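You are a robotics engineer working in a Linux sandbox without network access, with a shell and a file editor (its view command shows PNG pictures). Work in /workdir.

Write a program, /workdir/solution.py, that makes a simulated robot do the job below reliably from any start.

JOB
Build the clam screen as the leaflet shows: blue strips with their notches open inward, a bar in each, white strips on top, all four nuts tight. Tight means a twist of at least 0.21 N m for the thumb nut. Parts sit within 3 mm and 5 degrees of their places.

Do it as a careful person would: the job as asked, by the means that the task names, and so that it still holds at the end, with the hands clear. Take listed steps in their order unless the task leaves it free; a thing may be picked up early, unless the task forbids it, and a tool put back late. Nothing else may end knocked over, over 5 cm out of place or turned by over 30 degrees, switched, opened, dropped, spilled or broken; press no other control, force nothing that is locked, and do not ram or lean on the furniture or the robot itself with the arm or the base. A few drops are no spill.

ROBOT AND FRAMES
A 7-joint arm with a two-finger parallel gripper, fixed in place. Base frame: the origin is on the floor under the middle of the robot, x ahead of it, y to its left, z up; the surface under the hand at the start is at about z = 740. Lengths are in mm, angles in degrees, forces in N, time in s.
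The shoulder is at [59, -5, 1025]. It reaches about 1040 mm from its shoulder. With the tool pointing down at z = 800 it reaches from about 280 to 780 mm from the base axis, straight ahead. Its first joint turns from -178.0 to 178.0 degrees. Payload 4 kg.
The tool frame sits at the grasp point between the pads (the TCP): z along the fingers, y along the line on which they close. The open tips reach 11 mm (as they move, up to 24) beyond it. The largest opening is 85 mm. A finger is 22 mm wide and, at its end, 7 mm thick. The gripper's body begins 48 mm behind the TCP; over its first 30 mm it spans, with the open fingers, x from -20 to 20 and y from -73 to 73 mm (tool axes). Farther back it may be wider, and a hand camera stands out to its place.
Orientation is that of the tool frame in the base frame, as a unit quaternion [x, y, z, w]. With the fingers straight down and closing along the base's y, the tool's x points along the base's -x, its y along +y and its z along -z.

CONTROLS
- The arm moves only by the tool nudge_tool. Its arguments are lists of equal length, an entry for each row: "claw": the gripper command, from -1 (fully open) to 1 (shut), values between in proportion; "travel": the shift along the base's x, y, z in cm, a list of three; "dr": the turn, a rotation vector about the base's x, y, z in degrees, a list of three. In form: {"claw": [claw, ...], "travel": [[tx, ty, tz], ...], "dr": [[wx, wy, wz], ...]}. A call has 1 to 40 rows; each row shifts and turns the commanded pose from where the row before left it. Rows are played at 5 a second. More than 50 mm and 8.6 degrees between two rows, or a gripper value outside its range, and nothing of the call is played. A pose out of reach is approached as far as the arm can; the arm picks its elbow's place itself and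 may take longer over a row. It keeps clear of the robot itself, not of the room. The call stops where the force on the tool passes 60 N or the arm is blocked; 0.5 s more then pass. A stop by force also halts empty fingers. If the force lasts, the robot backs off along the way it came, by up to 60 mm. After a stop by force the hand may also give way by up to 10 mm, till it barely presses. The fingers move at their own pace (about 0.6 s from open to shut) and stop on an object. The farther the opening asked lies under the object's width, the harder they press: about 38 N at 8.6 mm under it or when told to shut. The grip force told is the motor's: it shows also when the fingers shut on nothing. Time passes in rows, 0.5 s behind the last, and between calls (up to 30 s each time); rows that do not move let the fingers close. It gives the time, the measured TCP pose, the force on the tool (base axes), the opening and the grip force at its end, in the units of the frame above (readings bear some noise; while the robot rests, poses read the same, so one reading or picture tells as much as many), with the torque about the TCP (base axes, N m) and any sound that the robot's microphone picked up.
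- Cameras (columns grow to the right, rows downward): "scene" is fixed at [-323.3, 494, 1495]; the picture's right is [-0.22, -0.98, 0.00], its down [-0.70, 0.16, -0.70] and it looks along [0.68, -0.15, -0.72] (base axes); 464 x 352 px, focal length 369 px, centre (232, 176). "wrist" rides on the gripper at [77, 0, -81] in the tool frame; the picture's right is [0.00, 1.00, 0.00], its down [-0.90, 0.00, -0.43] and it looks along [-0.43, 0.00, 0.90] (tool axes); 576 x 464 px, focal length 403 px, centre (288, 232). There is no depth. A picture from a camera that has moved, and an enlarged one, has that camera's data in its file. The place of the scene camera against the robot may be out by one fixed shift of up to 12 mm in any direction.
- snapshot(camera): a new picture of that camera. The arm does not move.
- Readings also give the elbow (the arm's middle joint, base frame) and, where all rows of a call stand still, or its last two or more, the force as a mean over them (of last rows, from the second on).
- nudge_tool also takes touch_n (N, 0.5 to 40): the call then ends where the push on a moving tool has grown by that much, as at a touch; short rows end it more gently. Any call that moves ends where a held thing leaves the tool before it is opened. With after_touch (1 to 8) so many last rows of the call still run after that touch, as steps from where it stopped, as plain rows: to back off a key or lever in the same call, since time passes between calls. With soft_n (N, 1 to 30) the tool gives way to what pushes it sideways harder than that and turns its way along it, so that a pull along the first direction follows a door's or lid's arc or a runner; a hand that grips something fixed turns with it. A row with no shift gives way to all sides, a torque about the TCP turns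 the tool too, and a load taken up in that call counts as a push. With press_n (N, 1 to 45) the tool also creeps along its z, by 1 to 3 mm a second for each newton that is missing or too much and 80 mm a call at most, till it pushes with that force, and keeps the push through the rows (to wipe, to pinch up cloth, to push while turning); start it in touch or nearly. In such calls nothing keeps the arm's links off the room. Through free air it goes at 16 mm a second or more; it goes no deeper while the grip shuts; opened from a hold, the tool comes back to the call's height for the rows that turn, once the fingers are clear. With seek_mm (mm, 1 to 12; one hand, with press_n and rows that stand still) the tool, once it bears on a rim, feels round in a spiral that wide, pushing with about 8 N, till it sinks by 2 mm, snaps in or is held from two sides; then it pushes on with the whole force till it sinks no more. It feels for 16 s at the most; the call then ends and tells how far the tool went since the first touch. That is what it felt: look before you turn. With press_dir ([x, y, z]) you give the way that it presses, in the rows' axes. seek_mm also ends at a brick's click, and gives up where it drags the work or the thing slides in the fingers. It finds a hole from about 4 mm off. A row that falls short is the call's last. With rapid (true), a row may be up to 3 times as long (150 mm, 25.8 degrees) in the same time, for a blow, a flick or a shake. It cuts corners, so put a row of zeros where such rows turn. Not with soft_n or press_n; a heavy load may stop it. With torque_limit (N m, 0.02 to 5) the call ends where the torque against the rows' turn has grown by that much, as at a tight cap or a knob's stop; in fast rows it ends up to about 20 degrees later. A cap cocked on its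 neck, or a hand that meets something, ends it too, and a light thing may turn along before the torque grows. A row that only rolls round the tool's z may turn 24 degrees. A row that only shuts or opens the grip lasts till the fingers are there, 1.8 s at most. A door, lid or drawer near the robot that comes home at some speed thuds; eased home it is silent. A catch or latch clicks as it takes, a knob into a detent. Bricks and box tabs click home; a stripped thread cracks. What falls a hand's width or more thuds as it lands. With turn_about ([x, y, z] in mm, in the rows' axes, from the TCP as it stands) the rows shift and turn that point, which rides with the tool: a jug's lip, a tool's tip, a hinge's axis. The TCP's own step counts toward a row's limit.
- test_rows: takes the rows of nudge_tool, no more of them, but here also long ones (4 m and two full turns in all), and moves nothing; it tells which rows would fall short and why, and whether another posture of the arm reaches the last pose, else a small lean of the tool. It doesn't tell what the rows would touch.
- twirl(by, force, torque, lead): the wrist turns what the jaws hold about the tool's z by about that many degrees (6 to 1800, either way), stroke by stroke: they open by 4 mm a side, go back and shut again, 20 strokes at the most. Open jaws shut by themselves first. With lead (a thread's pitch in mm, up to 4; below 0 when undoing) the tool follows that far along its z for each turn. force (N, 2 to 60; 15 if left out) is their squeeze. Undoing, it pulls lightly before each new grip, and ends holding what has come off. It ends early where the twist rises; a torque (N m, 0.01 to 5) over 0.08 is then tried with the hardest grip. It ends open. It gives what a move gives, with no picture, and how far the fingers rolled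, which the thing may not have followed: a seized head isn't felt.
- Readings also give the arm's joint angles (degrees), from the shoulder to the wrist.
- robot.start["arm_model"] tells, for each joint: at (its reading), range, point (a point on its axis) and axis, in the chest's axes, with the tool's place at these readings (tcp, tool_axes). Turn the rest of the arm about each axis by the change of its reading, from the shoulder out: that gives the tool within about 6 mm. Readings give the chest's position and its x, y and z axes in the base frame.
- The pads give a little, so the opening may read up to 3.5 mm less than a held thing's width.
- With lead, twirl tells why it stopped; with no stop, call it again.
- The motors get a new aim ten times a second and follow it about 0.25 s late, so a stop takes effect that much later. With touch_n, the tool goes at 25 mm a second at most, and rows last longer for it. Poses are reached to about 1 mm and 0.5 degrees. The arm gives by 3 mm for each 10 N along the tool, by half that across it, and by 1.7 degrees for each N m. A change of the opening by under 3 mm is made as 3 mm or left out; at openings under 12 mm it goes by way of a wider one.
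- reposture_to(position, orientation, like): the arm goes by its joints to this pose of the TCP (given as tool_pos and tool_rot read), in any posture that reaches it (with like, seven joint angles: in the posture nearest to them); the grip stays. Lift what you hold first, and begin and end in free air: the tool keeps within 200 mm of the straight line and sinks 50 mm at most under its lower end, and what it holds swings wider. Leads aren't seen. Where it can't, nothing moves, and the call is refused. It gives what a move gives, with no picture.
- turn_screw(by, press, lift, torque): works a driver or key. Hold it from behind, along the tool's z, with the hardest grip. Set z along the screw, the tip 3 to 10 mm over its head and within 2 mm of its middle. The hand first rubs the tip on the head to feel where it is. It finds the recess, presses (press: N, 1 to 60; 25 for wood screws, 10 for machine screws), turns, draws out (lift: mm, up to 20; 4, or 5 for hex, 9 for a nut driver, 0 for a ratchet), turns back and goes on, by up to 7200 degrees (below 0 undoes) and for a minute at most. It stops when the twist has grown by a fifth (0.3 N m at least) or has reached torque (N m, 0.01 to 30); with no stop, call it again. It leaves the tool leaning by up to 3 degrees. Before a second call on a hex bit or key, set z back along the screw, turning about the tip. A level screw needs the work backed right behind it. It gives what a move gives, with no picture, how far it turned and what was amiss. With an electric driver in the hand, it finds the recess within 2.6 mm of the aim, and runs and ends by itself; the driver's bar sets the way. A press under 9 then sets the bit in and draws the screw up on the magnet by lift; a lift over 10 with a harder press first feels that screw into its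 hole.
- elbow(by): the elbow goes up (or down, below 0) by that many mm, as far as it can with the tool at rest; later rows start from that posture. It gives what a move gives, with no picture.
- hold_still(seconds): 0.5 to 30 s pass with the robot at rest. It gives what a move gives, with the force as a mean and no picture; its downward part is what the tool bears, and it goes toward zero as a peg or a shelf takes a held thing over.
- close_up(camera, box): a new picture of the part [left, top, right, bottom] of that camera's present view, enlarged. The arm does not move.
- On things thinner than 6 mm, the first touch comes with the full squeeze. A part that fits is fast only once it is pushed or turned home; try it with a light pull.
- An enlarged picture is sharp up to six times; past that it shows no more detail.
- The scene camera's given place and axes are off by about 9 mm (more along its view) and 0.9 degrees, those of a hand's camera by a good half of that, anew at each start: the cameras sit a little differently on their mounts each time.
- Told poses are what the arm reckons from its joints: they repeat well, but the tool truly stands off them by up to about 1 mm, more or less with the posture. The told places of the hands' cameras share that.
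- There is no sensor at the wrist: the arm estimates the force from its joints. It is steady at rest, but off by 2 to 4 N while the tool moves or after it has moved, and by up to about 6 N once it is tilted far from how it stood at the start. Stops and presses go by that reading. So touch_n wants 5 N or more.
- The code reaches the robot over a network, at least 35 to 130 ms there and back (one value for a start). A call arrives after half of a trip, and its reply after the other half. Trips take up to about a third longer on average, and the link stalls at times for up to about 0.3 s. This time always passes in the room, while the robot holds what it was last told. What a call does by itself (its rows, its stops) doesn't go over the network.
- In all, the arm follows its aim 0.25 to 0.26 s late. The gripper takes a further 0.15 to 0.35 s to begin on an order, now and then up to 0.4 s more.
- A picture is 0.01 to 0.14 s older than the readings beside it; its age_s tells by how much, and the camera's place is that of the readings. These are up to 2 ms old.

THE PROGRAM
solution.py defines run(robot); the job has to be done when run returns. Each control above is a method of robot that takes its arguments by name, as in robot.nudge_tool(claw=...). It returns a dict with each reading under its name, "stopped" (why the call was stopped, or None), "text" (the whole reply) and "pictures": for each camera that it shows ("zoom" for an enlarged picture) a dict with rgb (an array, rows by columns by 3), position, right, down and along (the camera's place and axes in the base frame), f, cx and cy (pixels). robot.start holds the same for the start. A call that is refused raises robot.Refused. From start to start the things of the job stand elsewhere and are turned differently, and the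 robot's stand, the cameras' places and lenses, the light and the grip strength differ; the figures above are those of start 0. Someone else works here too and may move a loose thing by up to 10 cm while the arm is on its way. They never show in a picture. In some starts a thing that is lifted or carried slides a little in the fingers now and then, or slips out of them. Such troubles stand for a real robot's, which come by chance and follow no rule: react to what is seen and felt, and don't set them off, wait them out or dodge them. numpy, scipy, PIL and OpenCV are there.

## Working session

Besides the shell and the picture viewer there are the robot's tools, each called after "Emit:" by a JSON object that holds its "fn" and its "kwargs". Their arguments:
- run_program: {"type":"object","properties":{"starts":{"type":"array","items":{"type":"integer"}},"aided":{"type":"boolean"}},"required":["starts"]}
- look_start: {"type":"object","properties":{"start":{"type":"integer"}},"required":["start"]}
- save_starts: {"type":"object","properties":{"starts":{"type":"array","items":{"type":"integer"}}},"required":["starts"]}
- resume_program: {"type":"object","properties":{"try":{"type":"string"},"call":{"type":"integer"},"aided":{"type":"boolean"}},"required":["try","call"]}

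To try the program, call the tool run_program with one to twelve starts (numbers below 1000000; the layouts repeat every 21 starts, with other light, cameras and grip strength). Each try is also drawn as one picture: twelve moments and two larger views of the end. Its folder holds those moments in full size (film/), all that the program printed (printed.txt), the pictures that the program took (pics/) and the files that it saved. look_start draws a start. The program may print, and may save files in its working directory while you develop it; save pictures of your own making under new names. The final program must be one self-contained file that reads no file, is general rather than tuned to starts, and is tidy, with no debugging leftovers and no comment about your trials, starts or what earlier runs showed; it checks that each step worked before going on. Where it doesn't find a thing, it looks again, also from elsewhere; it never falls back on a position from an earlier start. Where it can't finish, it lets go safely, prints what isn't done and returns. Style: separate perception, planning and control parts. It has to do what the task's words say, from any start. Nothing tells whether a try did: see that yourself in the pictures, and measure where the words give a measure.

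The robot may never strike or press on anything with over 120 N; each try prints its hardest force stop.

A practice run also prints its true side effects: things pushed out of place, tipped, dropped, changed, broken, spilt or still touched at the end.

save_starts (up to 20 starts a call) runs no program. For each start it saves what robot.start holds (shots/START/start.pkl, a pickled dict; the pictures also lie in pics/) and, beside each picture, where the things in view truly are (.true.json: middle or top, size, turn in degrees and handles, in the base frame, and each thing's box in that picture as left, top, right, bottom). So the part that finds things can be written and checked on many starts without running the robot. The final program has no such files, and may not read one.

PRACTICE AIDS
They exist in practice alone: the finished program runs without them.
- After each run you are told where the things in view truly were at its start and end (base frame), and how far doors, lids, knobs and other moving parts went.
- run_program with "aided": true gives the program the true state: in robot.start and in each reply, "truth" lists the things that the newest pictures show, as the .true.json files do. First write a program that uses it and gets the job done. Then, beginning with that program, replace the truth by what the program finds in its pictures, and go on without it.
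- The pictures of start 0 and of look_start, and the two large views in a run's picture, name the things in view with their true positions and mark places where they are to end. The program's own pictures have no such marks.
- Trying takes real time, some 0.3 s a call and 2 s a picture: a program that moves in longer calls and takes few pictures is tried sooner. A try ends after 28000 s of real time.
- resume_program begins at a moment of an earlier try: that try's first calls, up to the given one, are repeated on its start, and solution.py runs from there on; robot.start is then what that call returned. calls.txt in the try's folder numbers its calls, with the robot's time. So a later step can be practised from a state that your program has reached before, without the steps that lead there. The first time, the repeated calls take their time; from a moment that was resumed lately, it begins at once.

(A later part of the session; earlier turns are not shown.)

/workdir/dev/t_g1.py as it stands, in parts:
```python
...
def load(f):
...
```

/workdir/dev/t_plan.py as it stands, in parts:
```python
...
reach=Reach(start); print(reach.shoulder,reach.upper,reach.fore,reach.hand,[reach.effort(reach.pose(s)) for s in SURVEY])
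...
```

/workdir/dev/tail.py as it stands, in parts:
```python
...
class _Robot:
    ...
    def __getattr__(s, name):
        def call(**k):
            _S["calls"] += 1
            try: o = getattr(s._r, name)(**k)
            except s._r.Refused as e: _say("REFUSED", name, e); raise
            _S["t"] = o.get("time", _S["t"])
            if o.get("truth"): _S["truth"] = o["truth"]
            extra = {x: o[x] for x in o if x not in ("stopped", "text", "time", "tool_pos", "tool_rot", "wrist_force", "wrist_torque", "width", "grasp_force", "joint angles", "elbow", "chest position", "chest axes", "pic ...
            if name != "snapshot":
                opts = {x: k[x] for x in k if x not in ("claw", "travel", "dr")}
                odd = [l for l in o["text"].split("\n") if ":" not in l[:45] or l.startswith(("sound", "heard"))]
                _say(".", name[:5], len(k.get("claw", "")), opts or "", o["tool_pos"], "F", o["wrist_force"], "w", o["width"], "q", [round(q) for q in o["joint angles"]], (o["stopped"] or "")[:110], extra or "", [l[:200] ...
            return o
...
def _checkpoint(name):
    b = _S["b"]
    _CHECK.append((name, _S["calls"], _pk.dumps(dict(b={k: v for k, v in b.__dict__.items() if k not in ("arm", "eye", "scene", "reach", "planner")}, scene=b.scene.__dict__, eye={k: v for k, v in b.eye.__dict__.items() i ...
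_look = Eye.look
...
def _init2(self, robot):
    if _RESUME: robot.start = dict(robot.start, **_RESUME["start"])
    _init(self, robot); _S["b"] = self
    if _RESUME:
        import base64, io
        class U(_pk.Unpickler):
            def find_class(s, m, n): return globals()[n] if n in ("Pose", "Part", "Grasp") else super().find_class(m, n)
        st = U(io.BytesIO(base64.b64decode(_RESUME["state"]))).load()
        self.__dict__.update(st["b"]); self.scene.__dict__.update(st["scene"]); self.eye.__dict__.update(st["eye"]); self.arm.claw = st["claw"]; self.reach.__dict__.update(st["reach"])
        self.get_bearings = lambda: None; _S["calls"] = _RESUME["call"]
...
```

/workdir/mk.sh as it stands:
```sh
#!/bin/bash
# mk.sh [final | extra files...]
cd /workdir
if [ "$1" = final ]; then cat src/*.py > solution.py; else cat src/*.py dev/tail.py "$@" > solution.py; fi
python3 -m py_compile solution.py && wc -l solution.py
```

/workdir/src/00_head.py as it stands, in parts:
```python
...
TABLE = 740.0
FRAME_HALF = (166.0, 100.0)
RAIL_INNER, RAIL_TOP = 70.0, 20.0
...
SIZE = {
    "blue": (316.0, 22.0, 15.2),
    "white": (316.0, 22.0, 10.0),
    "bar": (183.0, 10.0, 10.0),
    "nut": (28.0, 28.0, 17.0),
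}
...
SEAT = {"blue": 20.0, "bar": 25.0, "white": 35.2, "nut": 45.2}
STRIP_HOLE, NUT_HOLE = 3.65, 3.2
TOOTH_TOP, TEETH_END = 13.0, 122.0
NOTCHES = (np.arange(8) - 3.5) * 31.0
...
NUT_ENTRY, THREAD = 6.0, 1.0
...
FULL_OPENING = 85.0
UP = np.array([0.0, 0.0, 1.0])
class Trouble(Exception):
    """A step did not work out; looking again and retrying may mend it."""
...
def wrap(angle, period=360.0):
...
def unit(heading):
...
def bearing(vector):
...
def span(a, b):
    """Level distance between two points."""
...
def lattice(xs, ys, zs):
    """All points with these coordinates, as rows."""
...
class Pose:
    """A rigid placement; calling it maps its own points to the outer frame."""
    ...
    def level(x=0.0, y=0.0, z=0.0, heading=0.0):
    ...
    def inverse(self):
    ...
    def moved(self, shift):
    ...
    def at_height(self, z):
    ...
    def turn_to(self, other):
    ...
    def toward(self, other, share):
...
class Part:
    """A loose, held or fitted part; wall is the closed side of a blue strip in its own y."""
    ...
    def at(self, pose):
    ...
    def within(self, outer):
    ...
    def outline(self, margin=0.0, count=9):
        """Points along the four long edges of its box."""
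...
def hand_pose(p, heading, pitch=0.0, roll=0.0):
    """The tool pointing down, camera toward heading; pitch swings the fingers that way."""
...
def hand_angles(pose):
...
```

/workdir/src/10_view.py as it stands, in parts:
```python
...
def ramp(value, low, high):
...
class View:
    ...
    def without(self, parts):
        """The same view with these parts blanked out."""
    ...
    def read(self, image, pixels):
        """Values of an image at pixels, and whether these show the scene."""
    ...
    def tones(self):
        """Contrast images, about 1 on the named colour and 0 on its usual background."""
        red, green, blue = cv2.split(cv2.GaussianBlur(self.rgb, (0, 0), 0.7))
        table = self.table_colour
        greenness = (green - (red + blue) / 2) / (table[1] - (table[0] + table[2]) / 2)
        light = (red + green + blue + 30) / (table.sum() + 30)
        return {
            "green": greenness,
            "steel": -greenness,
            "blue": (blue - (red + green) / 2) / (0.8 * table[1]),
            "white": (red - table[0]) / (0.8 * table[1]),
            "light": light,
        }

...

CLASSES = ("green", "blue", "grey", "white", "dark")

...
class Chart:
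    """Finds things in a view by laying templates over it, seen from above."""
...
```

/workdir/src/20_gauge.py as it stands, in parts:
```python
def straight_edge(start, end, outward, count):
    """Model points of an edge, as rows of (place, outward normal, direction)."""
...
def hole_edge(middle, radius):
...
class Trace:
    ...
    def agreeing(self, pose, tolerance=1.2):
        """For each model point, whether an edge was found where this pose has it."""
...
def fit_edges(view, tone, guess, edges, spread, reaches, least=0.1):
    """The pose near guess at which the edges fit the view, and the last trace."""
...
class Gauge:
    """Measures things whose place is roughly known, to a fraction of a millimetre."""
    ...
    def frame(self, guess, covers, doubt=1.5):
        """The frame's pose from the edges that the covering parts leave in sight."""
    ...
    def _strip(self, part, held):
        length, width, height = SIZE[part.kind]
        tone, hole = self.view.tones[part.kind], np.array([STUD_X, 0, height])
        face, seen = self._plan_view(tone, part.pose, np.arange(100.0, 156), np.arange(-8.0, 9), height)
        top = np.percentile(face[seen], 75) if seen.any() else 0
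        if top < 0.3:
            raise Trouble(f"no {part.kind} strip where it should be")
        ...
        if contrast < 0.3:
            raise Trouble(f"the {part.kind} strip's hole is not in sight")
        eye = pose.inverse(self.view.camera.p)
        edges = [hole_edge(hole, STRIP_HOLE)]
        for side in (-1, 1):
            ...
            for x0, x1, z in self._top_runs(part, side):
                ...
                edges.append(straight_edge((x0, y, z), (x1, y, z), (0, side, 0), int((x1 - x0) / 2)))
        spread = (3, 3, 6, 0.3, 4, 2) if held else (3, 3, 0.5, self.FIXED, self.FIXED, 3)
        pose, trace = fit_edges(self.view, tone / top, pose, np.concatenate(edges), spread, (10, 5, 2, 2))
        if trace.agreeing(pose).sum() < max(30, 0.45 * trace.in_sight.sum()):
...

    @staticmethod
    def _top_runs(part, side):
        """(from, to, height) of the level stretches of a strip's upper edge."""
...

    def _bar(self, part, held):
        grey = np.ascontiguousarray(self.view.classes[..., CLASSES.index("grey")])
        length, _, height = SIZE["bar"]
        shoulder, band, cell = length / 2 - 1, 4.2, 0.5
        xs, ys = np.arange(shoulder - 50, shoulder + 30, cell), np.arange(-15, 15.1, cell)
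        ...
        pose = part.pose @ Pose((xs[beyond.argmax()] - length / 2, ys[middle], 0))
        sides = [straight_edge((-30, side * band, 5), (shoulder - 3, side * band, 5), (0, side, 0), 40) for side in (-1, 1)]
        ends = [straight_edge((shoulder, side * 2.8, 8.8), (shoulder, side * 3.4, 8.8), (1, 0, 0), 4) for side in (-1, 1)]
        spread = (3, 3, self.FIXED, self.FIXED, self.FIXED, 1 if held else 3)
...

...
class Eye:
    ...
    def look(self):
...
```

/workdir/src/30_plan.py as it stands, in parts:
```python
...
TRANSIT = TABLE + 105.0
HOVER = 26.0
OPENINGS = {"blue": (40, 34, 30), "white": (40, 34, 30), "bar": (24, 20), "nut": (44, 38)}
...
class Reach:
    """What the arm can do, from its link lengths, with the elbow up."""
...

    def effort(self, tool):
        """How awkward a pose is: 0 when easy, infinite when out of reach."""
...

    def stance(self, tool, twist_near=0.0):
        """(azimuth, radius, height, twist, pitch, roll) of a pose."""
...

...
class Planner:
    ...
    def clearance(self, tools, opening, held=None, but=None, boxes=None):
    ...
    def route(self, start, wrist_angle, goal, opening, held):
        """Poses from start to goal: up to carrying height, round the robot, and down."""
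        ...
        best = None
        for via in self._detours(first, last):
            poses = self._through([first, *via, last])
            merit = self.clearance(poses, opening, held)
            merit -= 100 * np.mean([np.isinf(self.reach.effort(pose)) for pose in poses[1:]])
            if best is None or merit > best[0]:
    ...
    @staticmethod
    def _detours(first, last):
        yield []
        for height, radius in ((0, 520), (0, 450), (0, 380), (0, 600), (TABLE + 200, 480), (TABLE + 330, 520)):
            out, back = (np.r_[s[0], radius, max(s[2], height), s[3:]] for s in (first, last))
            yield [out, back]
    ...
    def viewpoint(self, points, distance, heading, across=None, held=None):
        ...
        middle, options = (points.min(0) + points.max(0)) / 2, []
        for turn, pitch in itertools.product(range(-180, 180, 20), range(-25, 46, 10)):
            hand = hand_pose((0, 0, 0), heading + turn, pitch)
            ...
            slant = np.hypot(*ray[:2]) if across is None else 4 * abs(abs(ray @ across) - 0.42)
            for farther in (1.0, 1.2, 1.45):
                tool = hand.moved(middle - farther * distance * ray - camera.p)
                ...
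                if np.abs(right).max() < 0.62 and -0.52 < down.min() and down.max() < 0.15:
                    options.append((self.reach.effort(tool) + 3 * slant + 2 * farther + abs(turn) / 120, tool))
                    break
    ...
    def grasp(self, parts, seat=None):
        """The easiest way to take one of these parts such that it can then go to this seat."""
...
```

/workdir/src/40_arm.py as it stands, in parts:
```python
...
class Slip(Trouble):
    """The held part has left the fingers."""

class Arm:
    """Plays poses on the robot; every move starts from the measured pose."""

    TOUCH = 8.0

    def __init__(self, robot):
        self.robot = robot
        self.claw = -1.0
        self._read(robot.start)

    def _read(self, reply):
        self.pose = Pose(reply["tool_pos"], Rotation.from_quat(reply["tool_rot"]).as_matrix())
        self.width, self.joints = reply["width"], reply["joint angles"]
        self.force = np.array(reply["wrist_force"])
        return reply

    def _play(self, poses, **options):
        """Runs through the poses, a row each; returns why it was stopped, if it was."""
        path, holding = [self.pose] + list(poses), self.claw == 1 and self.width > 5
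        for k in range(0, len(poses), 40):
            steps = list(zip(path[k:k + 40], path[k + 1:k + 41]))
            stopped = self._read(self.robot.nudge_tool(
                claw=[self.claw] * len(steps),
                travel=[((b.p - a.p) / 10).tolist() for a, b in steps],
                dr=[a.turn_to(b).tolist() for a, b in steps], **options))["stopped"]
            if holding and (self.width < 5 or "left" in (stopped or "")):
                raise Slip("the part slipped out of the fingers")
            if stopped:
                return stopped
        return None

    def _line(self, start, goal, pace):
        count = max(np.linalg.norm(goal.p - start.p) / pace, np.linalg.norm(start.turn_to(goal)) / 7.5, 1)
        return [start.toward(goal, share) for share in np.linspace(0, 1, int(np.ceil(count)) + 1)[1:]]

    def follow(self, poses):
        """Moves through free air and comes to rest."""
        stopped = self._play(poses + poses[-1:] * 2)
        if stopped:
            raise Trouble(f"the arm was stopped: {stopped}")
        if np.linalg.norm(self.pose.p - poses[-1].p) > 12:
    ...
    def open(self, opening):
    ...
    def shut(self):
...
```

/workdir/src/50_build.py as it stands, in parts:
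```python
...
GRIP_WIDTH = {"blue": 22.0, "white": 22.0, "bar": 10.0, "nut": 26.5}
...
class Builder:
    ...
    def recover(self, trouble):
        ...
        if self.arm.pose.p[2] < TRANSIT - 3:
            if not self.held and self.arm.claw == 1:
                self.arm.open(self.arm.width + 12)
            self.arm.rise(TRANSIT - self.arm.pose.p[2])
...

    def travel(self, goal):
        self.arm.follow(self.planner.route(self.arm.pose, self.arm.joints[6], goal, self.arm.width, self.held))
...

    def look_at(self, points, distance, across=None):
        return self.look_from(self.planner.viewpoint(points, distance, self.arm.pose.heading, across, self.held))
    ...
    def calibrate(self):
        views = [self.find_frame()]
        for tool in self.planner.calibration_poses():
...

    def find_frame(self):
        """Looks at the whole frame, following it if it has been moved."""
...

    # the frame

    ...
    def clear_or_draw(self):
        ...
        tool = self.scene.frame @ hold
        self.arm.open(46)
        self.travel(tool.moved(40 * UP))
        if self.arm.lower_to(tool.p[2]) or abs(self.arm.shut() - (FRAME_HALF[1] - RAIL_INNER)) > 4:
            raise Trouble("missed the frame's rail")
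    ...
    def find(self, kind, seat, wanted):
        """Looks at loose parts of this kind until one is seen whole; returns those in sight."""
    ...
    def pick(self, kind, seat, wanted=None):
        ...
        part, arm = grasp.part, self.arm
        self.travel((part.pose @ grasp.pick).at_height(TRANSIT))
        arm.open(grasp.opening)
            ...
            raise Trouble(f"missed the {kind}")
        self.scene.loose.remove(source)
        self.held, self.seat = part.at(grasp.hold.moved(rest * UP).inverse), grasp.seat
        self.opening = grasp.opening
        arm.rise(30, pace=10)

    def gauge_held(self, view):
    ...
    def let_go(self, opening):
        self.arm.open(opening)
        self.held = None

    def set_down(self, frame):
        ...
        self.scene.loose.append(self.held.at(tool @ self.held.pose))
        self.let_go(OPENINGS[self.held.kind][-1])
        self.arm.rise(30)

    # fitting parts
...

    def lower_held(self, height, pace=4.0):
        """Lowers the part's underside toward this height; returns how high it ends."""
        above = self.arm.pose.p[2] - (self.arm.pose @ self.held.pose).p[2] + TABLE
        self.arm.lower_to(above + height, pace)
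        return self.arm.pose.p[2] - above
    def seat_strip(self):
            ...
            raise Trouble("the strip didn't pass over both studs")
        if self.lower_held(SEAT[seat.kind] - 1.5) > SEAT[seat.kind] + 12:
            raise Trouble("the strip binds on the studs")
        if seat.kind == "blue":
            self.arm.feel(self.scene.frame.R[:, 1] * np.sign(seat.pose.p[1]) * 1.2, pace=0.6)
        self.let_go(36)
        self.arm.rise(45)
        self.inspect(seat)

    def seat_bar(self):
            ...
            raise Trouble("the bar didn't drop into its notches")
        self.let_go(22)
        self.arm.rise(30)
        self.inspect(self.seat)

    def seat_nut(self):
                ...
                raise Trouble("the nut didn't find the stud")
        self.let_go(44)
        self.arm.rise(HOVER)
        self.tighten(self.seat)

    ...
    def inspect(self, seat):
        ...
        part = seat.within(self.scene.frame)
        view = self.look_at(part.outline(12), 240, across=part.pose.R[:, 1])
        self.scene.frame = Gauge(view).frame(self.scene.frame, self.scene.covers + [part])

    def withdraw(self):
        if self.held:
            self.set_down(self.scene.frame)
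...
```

View /tmp/a.png

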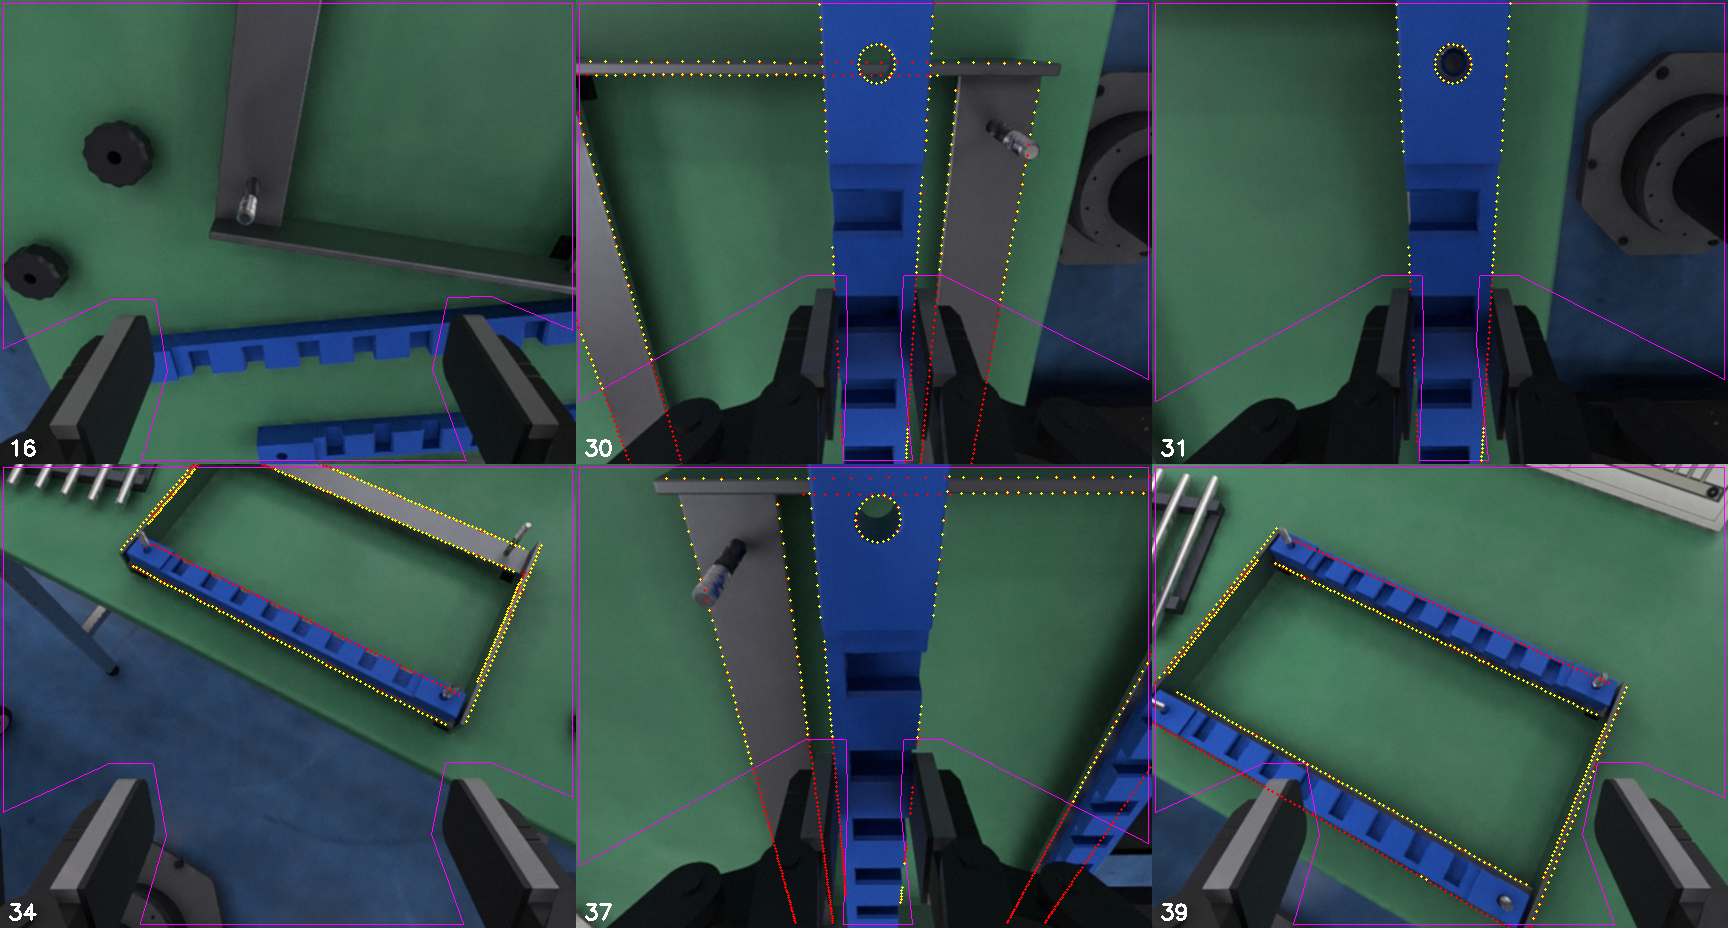

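```bash
cd /workdir && python3 - <<'EOF'
def sub(f,old,new,n=1):
    s=open(f).read(); assert old in s,(f,old[:60]); open(f,'w').write(s.replace(old,new))
def cut(f,a,b,new):
    s=open(f).read(); i=s.index(a); j=s.index(b,i) if b else len(s); open(f,'w').write(s[:i]+new+s[j:])
P='src/30_plan.py'
cut(P,'    def effort(self, tool):','    def stance(','''    def joints(self, tool):
        """The joint angles for a pose, or None if the wrist is too far or too near."""
        wrist = tool((0, 0, -self.hand)) - self.shoulder
        distance, radial = np.linalg.norm(wrist), unit(bearing(wrist))
        if not 280 < distance < self.upper + self.fore - 12:
            return None
        rise = np.arcsin(wrist[2] / distance) + np.arccos(
            (self.upper ** 2 + distance ** 2 - self.fore ** 2) / (2 * self.upper * distance))
        upper, sideways = np.cos(rise) * radial + np.sin(rise) * UP, np.cross(UP, radial)
        forearm = (wrist - self.upper * upper) / self.fore
        x, y, z = tool.R.T
        return np.degrees([np.arctan2(radial[1], radial[0]), np.pi / 2 - rise, 0, np.arccos(upper @ forearm),
                           np.arctan2(z @ sideways, z @ np.cross(sideways, forearm)), np.arccos(z @ forearm),
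                           np.arctan2(y @ forearm, x @ forearm)])

    def effort(self, tool):
        """How awkward a pose is: 0 when easy, infinite when out of reach."""
        joints = self.joints(tool)
        if joints is None:
            return np.inf
        _, lean, _, elbow, swing, bend, twist = np.abs(joints)
        if joints[1] < 10 or swing > 65 or not 12 < bend < 108:
            return np.inf
        return float(2 * (ramp(elbow, 36, 21) + ramp(elbow, 130, 140) + ramp(swing, 30, 65) + ramp(bend, 30, 12)
                          + ramp(twist, 135, 180)) + twist / 200)

''')
sub(P,'''            merit = self.clearance(poses, opening, held)
''','''            merit = min(wanted, self.clearance(poses, opening, held))
''')
sub(P,"self._detours(first, last):\n            poses","self._detours(first, last, held):\n            poses")
sub(P,'def _detours(first, last):','def _detours(first, last, held):')
sub(P,"max(s[2], height), s[3:]] for s","max(s[2], height), s[3], s[4:] * bool(held)] for s")
cut(P,"        for turn, pitch in itertools.product(range(-180, 180, 20)","            for farther in",'''        pitches = [hand_angles(held.pose.inverse)[1]] if held else range(-25, 46, 10)
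        for turn, pitch, aside in itertools.product(range(-180, 180, 20), pitches, (0,) if across is None else (0, -0.4, 0.4)):
            hand = hand_pose((0, 0, 0), heading + turn, pitch)
            camera = hand @ self.eye.mount
            ray = camera.R @ (aside, -0.19, 1) / np.linalg.norm((aside, 0.19, 1))
            slant = np.hypot(*ray[:2]) if across is None else 4 * abs(abs(ray @ across) - 0.42)
''')
sub(P,"2 * farther + abs(turn) / 120","2 * farther + abs(turn) / 250")

A='src/40_arm.py'
cut(A,'class Arm:',None,'''class Arm:
    """Plays poses on the robot, and keeps track of the pose that it is commanded to."""

    TOUCH = 8.0

    def __init__(self, robot):
        self.robot = robot
        self.opening = FULL_OPENING
        self._read(robot.start)

    def _read(self, reply, aim=None):
        self.pose = Pose(reply["tool_pos"], Rotation.from_quat(reply["tool_rot"]).as_matrix())
        self.width, self.joints = reply["width"], reply["joint angles"]
        self.aim = self.pose if aim is None or reply["stopped"] else aim
        return reply

    def _play(self, poses, openings=None, **options):
        """Runs through the poses, a row each; returns why it was stopped, if it was."""
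        openings = openings or [self.opening] * len(poses)
        holding = self.opening == openings[-1] == 0 and self.width > 5
        for k in range(0, len(poses), 40):
            path, self.opening = [self.aim] + poses[k:k + 40], openings[k:k + 40][-1]
            stopped = self._read(self.robot.nudge_tool(
                claw=[1 - 2 * opening / FULL_OPENING for opening in openings[k:k + 40]],
                travel=[((b.p - a.p) / 10).tolist() for a, b in zip(path, path[1:])],
                dr=[a.turn_to(b).tolist() for a, b in zip(path, path[1:])], **options), path[-1])["stopped"]
            if holding and (self.width < 5 or "left" in (stopped or "")):
                raise Slip("the part slipped out of the fingers")
            if stopped:
                return stopped
        return None

    @staticmethod
    def _line(start, goal, pace):
        count = max(np.linalg.norm(goal.p - start.p) / pace, np.linalg.norm(start.turn_to(goal)) / 7.5, 1)
        return [start.toward(goal, share) for share in np.linspace(0, 1, int(np.ceil(count)) + 1)[1:]]

    def follow(self, poses, opening=None):
        """Moves through free air and comes to rest; a new opening is taken at carrying height."""
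        poses = self._line(self.aim, poses[0], 45) + poses[1:] + poses[-1:] * 2
        high = np.maximum.accumulate([pose.p[2] > TRANSIT - 2 for pose in poses])
        stopped = self._play(poses, [opening if up and opening is not None else self.opening for up in high])
        miss, turn = np.linalg.norm(self.pose.p - self.aim.p), np.linalg.norm(self.aim.turn_to(self.pose))
        self.aim = self.aim.toward(self.pose, 1.0 if miss > 2 or turn > 0.6 else 0.3)
        if stopped:
            raise Trouble(f"the arm was stopped: {stopped}")
        if miss > 12 or turn > 5:
            raise Trouble("the arm fell short of its goal")

    def move(self, goal, pace=40.0):
        self.follow(self._line(self.aim, goal, pace))

    def rise(self, height, pace=25.0):
        self.move(self.aim.moved(height * UP), pace)

    def settle(self, goal, mark=(0, 0, 0)):
        """Brings this point of the tool exactly to goal; always from above, because of the joints' friction."""
        above = goal.moved(8 * UP)
        for _ in range(3):
            self.follow(self._line(self.aim, above, 40) + self._line(above, goal, 4))
            if span(self.pose(mark), goal(mark)) < 0.55 and np.abs(self.pose.turn_to(goal)).max() < 0.2:
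                return

    def feel(self, *goals, pace=4.0, force=TOUCH):
        """Moves gently through these poses; returns whether a touch ended the move."""
        poses = [pose for a, b in zip((self.aim,) + goals, goals) for pose in self._line(a, b, pace)]
        return bool(self._play(poses, touch_n=force))

    def lower_to(self, height, pace=4.0, force=TOUCH):
        return self.feel(self.aim.at_height(height), pace=pace, force=force)

    def seek(self, radius):
        """Presses down and feels round for a hole."""
        self._play([self.aim] * 4, press_n=9, seek_mm=radius, press_dir=[0, 0, -1])
        self.aim = self.pose

    def grip(self, opening):
        """Opens or shuts the fingers; returns their width."""
        self._play([self.aim], [opening])
        return self.width

    def straighten(self, joints):
        """Takes this posture again if the elbow has wandered aside."""
        if abs(self.joints[2]) > 35 or self.joints[5] < 0:
            self._read(self.robot.reposture_to(position=self.aim.p.tolist(), like=joints.tolist(),
                                               orientation=Rotation.from_matrix(self.aim.R).as_quat().tolist()))

    def twirl(self, torque):
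        """Screws a nut on for some strokes; returns the turn and whether the torque was reached."""
        reply = self._read(self.robot.twirl(by=1800, lead=THREAD, torque=torque))
        self.opening = self.width
        return abs(reply["fingers rolled"]), "torque asked for" in (reply["stopped"] or "")


''')
B='src/50_build.py'
sub(B,'''            if not self.held and self.arm.claw == 1:
                self.arm.open(self.arm.width + 12)''','''            if not self.held and self.arm.opening == 0:
                self.arm.grip(self.arm.width + 12)''')
cut(B,"    def travel(self, goal):","    def look_at(",'''    def travel(self, goal, opening=None):
        arm = self.arm
        arm.follow(self.planner.route(arm.aim, arm.joints[6], goal, max(arm.width, opening or 0), self.held), opening)

    def look_from(self, tool):
        self.travel(tool, None if self.held else FULL_OPENING)
        if not self.held and tool.p[2] > TRANSIT + 60:
            self.arm.straighten(self.reach.joints(tool))
        return self.eye.look()

''')
sub(B,"views = [self.find_frame()]","views = [self.spot_frame()]")
cut(B,"    def find_frame(self):","    # the frame",'''    def spot_frame(self):
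        """Looks at the whole frame, following it if it has been moved."""
        for distance in (330, 420, 480):
            known = self.scene.frame
            view = self.look_at(known(lattice(*[(-half, half) for half in FRAME_HALF], RAIL_TOP)), distance)
            view = view.without([self.held.within(view.tool)] if self.held else [])
            for _, pose in Chart(view).find("frame")[:1]:
                self.scene.frame = Pose.level(*pose.p[:2], TABLE, known.heading + wrap(pose.heading - known.heading, 180))
                if span(pose.p, known.p) < 30:
                    return view
        raise Trouble("can't find the frame")

    def find_frame(self):
        view = self.spot_frame()
        self.scene.frame = Gauge(view).frame(self.scene.frame, self.scene.covers, 4.0)
        return view

''')
sub(B,'''        self.arm.open(46)
        self.travel(tool.moved(40 * UP))
        if self.arm.lower_to(tool.p[2]) or abs(self.arm.shut() - (FRAME_HALF[1] - RAIL_INNER)) > 4:''','''        self.travel(tool.moved(40 * UP), 46)
        if self.arm.lower_to(tool.p[2]) or abs(self.arm.grip(0) - (FRAME_HALF[1] - RAIL_INNER)) > 4:''')
sub(B,'''        self.arm.open(46)
        self.arm.rise(40)
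''','''        self.arm.grip(46)
''')
cut(B,"        self.travel((part.pose @ grasp.pick).at_height(TRANSIT))","        self.scene.loose.remove(source)",'''        self.travel((part.pose @ grasp.pick).moved(HOVER * UP), grasp.opening)
        for _ in range(3):
            measured = Gauge(self.eye.look()).part(part, held=False)
            part = part.at(Pose.level(*measured.p[:2], part.pose.p[2], measured.heading))
            tool = part.pose @ grasp.pick
            if span(tool.p, arm.aim.p) < 4 and abs(arm.aim.turn_to(tool)[2]) < 2:
                break
            arm.move(tool.moved(HOVER * UP))
        if arm.feel(tool.moved((HOVER - 4) * UP), tool, pace=6) and arm.pose.p[2] > tool.p[2] + 2.5:
            raise Trouble(f"the fingers met something beside the {kind}")
        rest = arm.pose.p[2] - tool.p[2]
        if not -3.5 < arm.grip(0) - GRIP_WIDTH[kind] < 2.5:
            raise Trouble(f"missed the {kind}")
''')
sub(B,'''        self.opening = grasp.opening
        arm.rise(30, pace=10)
''','''        arm.rise(24, pace=8)
''')
sub(B,"        self.arm.open(opening)\n        self.held = None","        self.arm.grip(opening)\n        self.held = None")
sub(B,'''        self.let_go(OPENINGS[self.held.kind][-1])
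        self.arm.rise(30)
''','''        self.let_go(OPENINGS[self.held.kind][-1])
''')
sub(B,"def lower_held(self, height, pace=4.0):","def lower_held(self, height, pace=4.0, force=Arm.TOUCH):")
sub(B,"self.arm.lower_to(above + height, pace)","self.arm.lower_to(above + height, pace, force)")
sub(B,'''        if self.lower_held(SEAT[seat.kind] - 1.5) > SEAT[seat.kind] + 12:
            raise Trouble("the strip binds on the studs")
        if seat.kind == "blue":
            self.arm.feel(self.scene.frame.R[:, 1] * np.sign(seat.pose.p[1]) * 1.2, pace=0.6)
        self.let_go(36)
        self.arm.rise(45)
''','''        if all(self.lower_held(SEAT[seat.kind] - 1, force=11) > SEAT[seat.kind] + 3 for _ in range(3)):
            raise Trouble("the strip binds on the studs")
        if seat.kind == "blue":
            self.arm.feel(self.arm.aim.moved(self.scene.frame.R[:, 1] * np.sign(seat.pose.p[1]) * 1.2), pace=0.6)
        self.let_go(36)
''')
sub(B,'''        self.let_go(22)
        self.arm.rise(30)
''','''        self.let_go(22)
''')
sub(B,'''        self.let_go(44)
        self.arm.rise(HOVER)
''','''        self.let_go(44)
        self.arm.rise(HOVER)
''')
sub(B,'''self.scene.covers + [part])
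''','''self.scene.covers + [part])
        if Gauge(view).lift(seat.within(self.scene.frame)) > 3:
            raise Trouble(f"the {seat.kind} part doesn't lie in its place")
''')
sub(B,"self.look_at(part.outline(12), 240,","self.look_at(part.outline(8), 240,")
G='src/20_gauge.py'
cut(G,"        eye = pose.inverse(self.view.camera.p)\n","        spread = (3, 3, 6, 0.3",'''        edges = [hole_edge(hole, STRIP_HOLE), self._strip_sides(part.at(pose), 0)]
''')
cut(G,"    @staticmethod\n    def _top_runs","    def _bar(",'''    def _strip_sides(self, part, start):
        """The outline of a strip's long sides as the camera sees it, from x = start on."""
        length, width, height = SIZE[part.kind]
        eye, end, edges = part.pose.inverse(self.view.camera.p), length / 2 - 2, []
        for side in (-1, 1):
            y = side * width / 2
            if side * eye[1] > width / 2 or part.kind == "white":
                runs = [(-end, end, 0 if side * eye[1] > width / 2 else height)]
            else:
                runs = [(-end, -TEETH_END - 3, height), (TEETH_END + 3, end, height)]
                runs += ([(4 - TEETH_END, TEETH_END - 4, TOOTH_TOP)] if side == part.wall
                         else [(x + 9, x + 22, TOOTH_TOP) for x in NOTCHES[:-1]])
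            edges += [straight_edge((x0, y, z), (x1, y, z), (0, side, 0), int((x1 - x0) / 2)) for x0, x1, z in runs]
        edges = np.concatenate(edges)
        return edges[edges[:, 0, 0] > start]

    def _bar_sides(self, pose, start):
        """The outline of a bar's bright middle as the camera sees it."""
        length, _, height = SIZE["bar"]
        _, y, z = pose.inverse(self.view.camera.p) - height / 2 * UP
        return np.concatenate([
            straight_edge((start, *(4.2 * out + (0, height / 2))), (length / 2 - 4, *(4.2 * out + (0, height / 2))), (0, *out), 40)
            for out in np.array([(z, -y), (-z, y)]) / np.hypot(y, z)])

    def lift(self, part):
        """How far the higher end of a strip or bar stands off this pose, in a slanted view."""
        length = SIZE[part.kind][0]
        if part.kind == "bar":
            tone, edges = self.view.tones["grey"], self._bar_sides(part.pose, 4 - length / 2)
        else:
            tone, edges = self.view.tones[part.kind], self._strip_sides(part, -length)
        spread = (self.FIXED, 0.4, 8, self.FIXED, 4, 0.1)
        pose, trace = fit_edges(self.view, tone, part.pose, edges, spread, (7, 4, 2))
        if trace.agreeing(pose, 1.5).sum() < max(20, 0.5 * trace.in_sight.sum()):
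            return np.inf
        ends = lattice((-length / 2, length / 2), 0, 0)
        return float(np.abs(pose(ends) - part.pose(ends))[:, 2].max())

''')
sub(G,'''        grey = np.ascontiguousarray(self.view.classes[..., CLASSES.index("grey")])
        length, _, height = SIZE["bar"]
        shoulder, band, cell = length / 2 - 1, 4.2, 0.5''','''        grey, (length, _, height) = self.view.tones["grey"], SIZE["bar"]
        shoulder, cell = length / 2 - 1, 0.5''')
cut(G,"        sides = [straight_edge((-30","        ends = [straight_edge((shoulder",'''        sides = [self._bar_sides(pose, -30)]
''')
V='src/10_view.py'
cut(V,'''        return {
            "green": greenness,''','''CLASSES = (''','''        blueness = (blue - (red + green) / 2) / (0.8 * table[1])
        return {
            "steel": -greenness,
            "blue": blueness,
            "white": (red - table[0]) / (0.8 * table[1]),
            "grey": ramp(greenness / light, 0.8, 0.15) * ramp(blueness / light, 0.65, 0.3),
            "light": light,
        }

    @cached_property
    def classes(self):
        """How far each pixel belongs to each of CLASSES."""
        tones = self.tones
        light, grey = tones["light"], tones["grey"]
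        return cv2.merge([ramp(-tones["steel"] / light, 0.15, 0.8), ramp(tones["blue"] / light, 0.3, 0.65),
                          grey, grey * ramp(light, 1.05, 1.35), grey * ramp(light, 0.95, 0.7)])


''')
sub('dev/tail.py','claw=b.arm.claw','claw=b.arm.opening, aim=b.arm.aim')
sub('dev/tail.py','self.arm.claw = st["claw"]','self.arm.opening = st["claw"]; self.arm.aim = st["aim"]')
sub('dev/tail.py','''odd = [l for l in o["text"].split("\\n") if ":" not in l[:45] or l.startswith(("sound", "heard"))]''','''odd = [l for l in o["text"].split("\\n") if ":" not in l[:60]]''')
EOF
python3 dev/t_plan.py 0 4 6 7 15 19; python3 - <<'EOF'
exec(open('/workdir/dev/lib.py').read())
r=Reach(pickle.load(open('shots/0/start.pkl','rb')))
print(r.joints(hand_pose((675.5,292.7,790),43)), r.joints(hand_pose((550,370,823),132)), r.joints(hand_pose((550,370,823),132,20)))
R=Run('011_start6'); 
for k,y in ((34,85),(39,-85)):
    v=R.view(k); f=Pose.level(526.3,358.7,740,134.12)
    for dz in (0,-3,-6): print(Gauge(v).lift(Part('blue',f@Pose((0,y,20+dz)),int(np.sign(y)))))
EOF
```

```text
[  60.1    0.  1024.7] 420.7913734857217 314.45985435346114 309.5002746363889 [7.556325084064621e-18, 4.7004624755482664e-17, 4.0215861042800047e-17, 3.0091814495049375e-18, 1.0851795270526884e-17, 2.9985699418705383e-17, 5.009895870131207e-17, 7.944449892486798e-18, 2.637245257195704e-18, 3.6359034188327555e-18, 4.14596401430339e-19]
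0 b0 b0 b0 b0o20 b0o20 b0 b0o20 b0 b7 b7 w0 w-14 n0 n-7 n-7 n-7 t3
4 b7 b7o34 b0o20 b0 b0 b7o20 b-7 b-7/-8 b7/15 b-7/-15 w0 w7 n0 n0 n0 [nut: list index out] t3
6 drag 136 12 nuts 3 t3.9 [695.  78.] [ 84. 690.] [750.  12.] b0 b-14 b0o20 b0 b0o20 b0 b0 b0 b0o20 b7 w-20 w-20 n7 n0 n0 [nut: list index out] t9
7 b0 b0 b0 b0 b0o20 b0 b0o20 b-7o20 b-7 b-7/-8 w0 w0 n0 n0 n-14 n-20 t3
15 b0 b0 b0 b7 b7 b7/8 b-7o20 b7/15 b-14 b-20 w0 w14 n0 n0 n-7 n-7 t3
19 drag 33 6 nuts 0 t0.0 b0 b0 b7 b7o20 b7o20 b7 b7/8 b14o20 b14 b-14 w0 w14 n0 n7 n-7 [nut: list index out] t3
[25.44 65.56  0.   42.85  0.   71.59 17.56] [37.06 52.87  0.   64.83  0.   62.3  94.94] [ 27.45  56.64   0.    60.26  20.68  69.6  112.93]
9.270841133373438
0.4345739130593529
3.513141906628107
2.5758654201947593
0.8041432104898831
3.6956704581573376
```

```bash
cd /workdir && python3 - <<'EOF'
exec(open('/workdir/dev/lib.py').read())
R=Run('011_start6'); ims=[]
for k,y in ((34,85),(39,-85)):
    v=R.view(k); f=Pose.level(526.3,358.7,740,134.12)
    print(Gauge(v).lift(Part('blue',f@Pose((0,y,20)),int(np.sign(y)))), (f@Pose((0,y,20))).inverse(v.camera.p))
    ims.append(overlay(v,3)[100:900,300:1650])
sheet(ims,1)
EOF
```

```text
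9.270841133373438 [-87.2  154.01 313.13]
2.5758654201947593 [-87.48 149.79 311.33]
```

View /tmp/a.png

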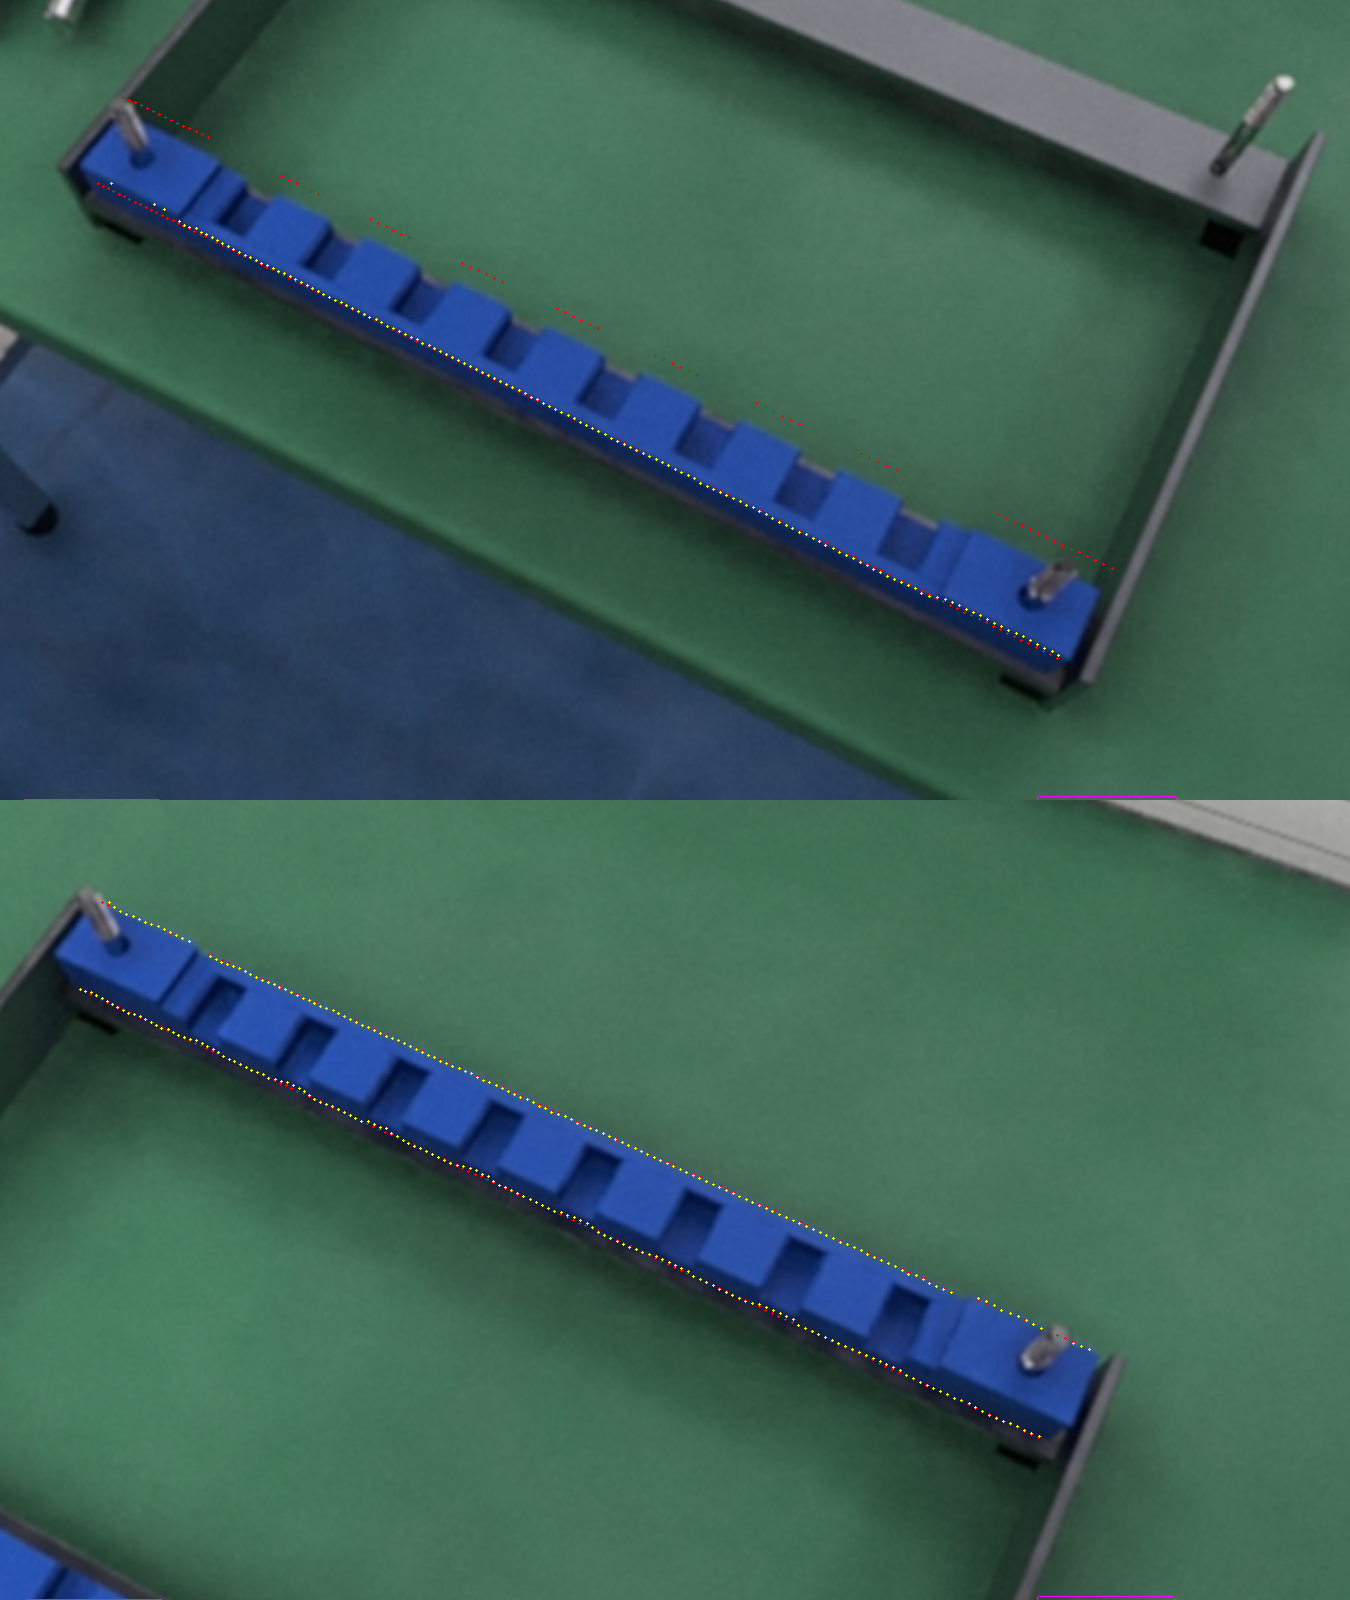

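```bash
cd /workdir && cat > dev/ed.py <<'EOF'
def sub(f,old,new):
    s=open(f).read(); assert old in s,(f,old[:70]); open(f,'w').write(s.replace(old,new))
def cut(f,a,b,new):
    s=open(f).read(); i=s.index(a); j=s.index(b,i) if b else len(s); open(f,'w').write(s[:i]+new+s[j:])
H,V,G,P,A,B=['/workdir/src/'+n+'.py' for n in ('00_head','10_view','20_gauge','30_plan','40_arm','50_build')]
T='/workdir/dev/tail.py'
EOF
python3 - <<'EOF'
exec(open('/workdir/dev/ed.py').read())
cut(G,"    def _strip_sides(","    def _bar_sides(",'''    @staticmethod
    def _strip_side(part, side):
        """The level stretches of a strip's upper edge on one side."""
        length, width, height = SIZE[part.kind]
        end, y = length / 2 - 2, side * width / 2
        runs = [(-end, end, height)]
        if part.kind == "blue":
            runs = [(-end, -TEETH_END - 3, height), (TEETH_END + 3, end, height)]
            runs += ([(4 - TEETH_END, TEETH_END - 4, TOOTH_TOP)] if side == part.wall
                     else [(x + 9, x + 22, TOOTH_TOP) for x in NOTCHES[:-1]])
        return np.concatenate([straight_edge((x0, y, z), (x1, y, z), (0, side, 0), int((x1 - x0) / 2)) for x0, x1, z in runs])

''')
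sub(G,"edges = [hole_edge(hole, STRIP_HOLE), self._strip_sides(part.at(pose), 0)]","edges = np.concatenate([hole_edge(hole, STRIP_HOLE), self._strip_side(part, -1), self._strip_side(part, 1)])")
sub(G,"pose, np.concatenate(edges), spread, (10, 5, 2, 2))","pose, edges[edges[:, 0, 0] > 0], spread, (10, 5, 2, 2))")
sub(G,"            tone, edges = self.view.tones[part.kind], self._strip_sides(part, -length)","            far_side = -np.sign(part.pose.inverse(self.view.camera.p)[1])\n            tone, edges = self.view.tones[part.kind], self._strip_side(part, far_side)")
sub(B,"self.scene.frame)) > 3:","self.scene.frame)) > 4:")
EOF
python3 - <<'EOF'
exec(open('/workdir/dev/lib.py').read())
R=Run('011_start6'); 
for k,y in ((34,85),(39,-85)):
    v=R.view(k); f=Pose.level(526.3,358.7,740,134.12)
    print([round(Gauge(v).lift(Part('blue',f@Pose((0,y,20+dz)),int(np.sign(y)))),1) for dz in (0,-3,-6,-12,-20)])
EOF
python3 dev/rep.py 011_start6 3 29 30 31 36 37 38
cat > /tmp/x1.py <<'EOF'
_seats=seats
def seats(): s=_seats(); return s[:13]
EOF
./mk.sh /tmp/x1.py
```

```text
[2.5, 1.1, 3.9, 9.9, inf]
[0.2, 3.1, 6.1, 12.0, inf]
29 part [ 727.11  266.11  740.09 -134.52    0.      0.  ] [(132, 132)]
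30 part [515.02 312.73 808.08 -45.18  -0.72  -0.06] [(78, 78)]
30 frame [526.03 358.68 740.   134.19   0.     0.  ] [(133, 130)]
31 part [465.25 299.31 790.11 -45.74  -0.11   0.26] [(79, 79)]
36 part [ 837.55  258.73  739.87 -135.1     0.      0.  ] [(123, 123)]
37 part [573.49 367.95 806.24 -45.49  -0.32   0.22] [(72, 72)]
37 frame [526.08 358.66 740.   134.22   0.     0.  ] [(116, 114)]
38 part [587.65 417.6  789.98 -45.96  -0.4    0.04] [(72, 72)]
1601 solution.py
```

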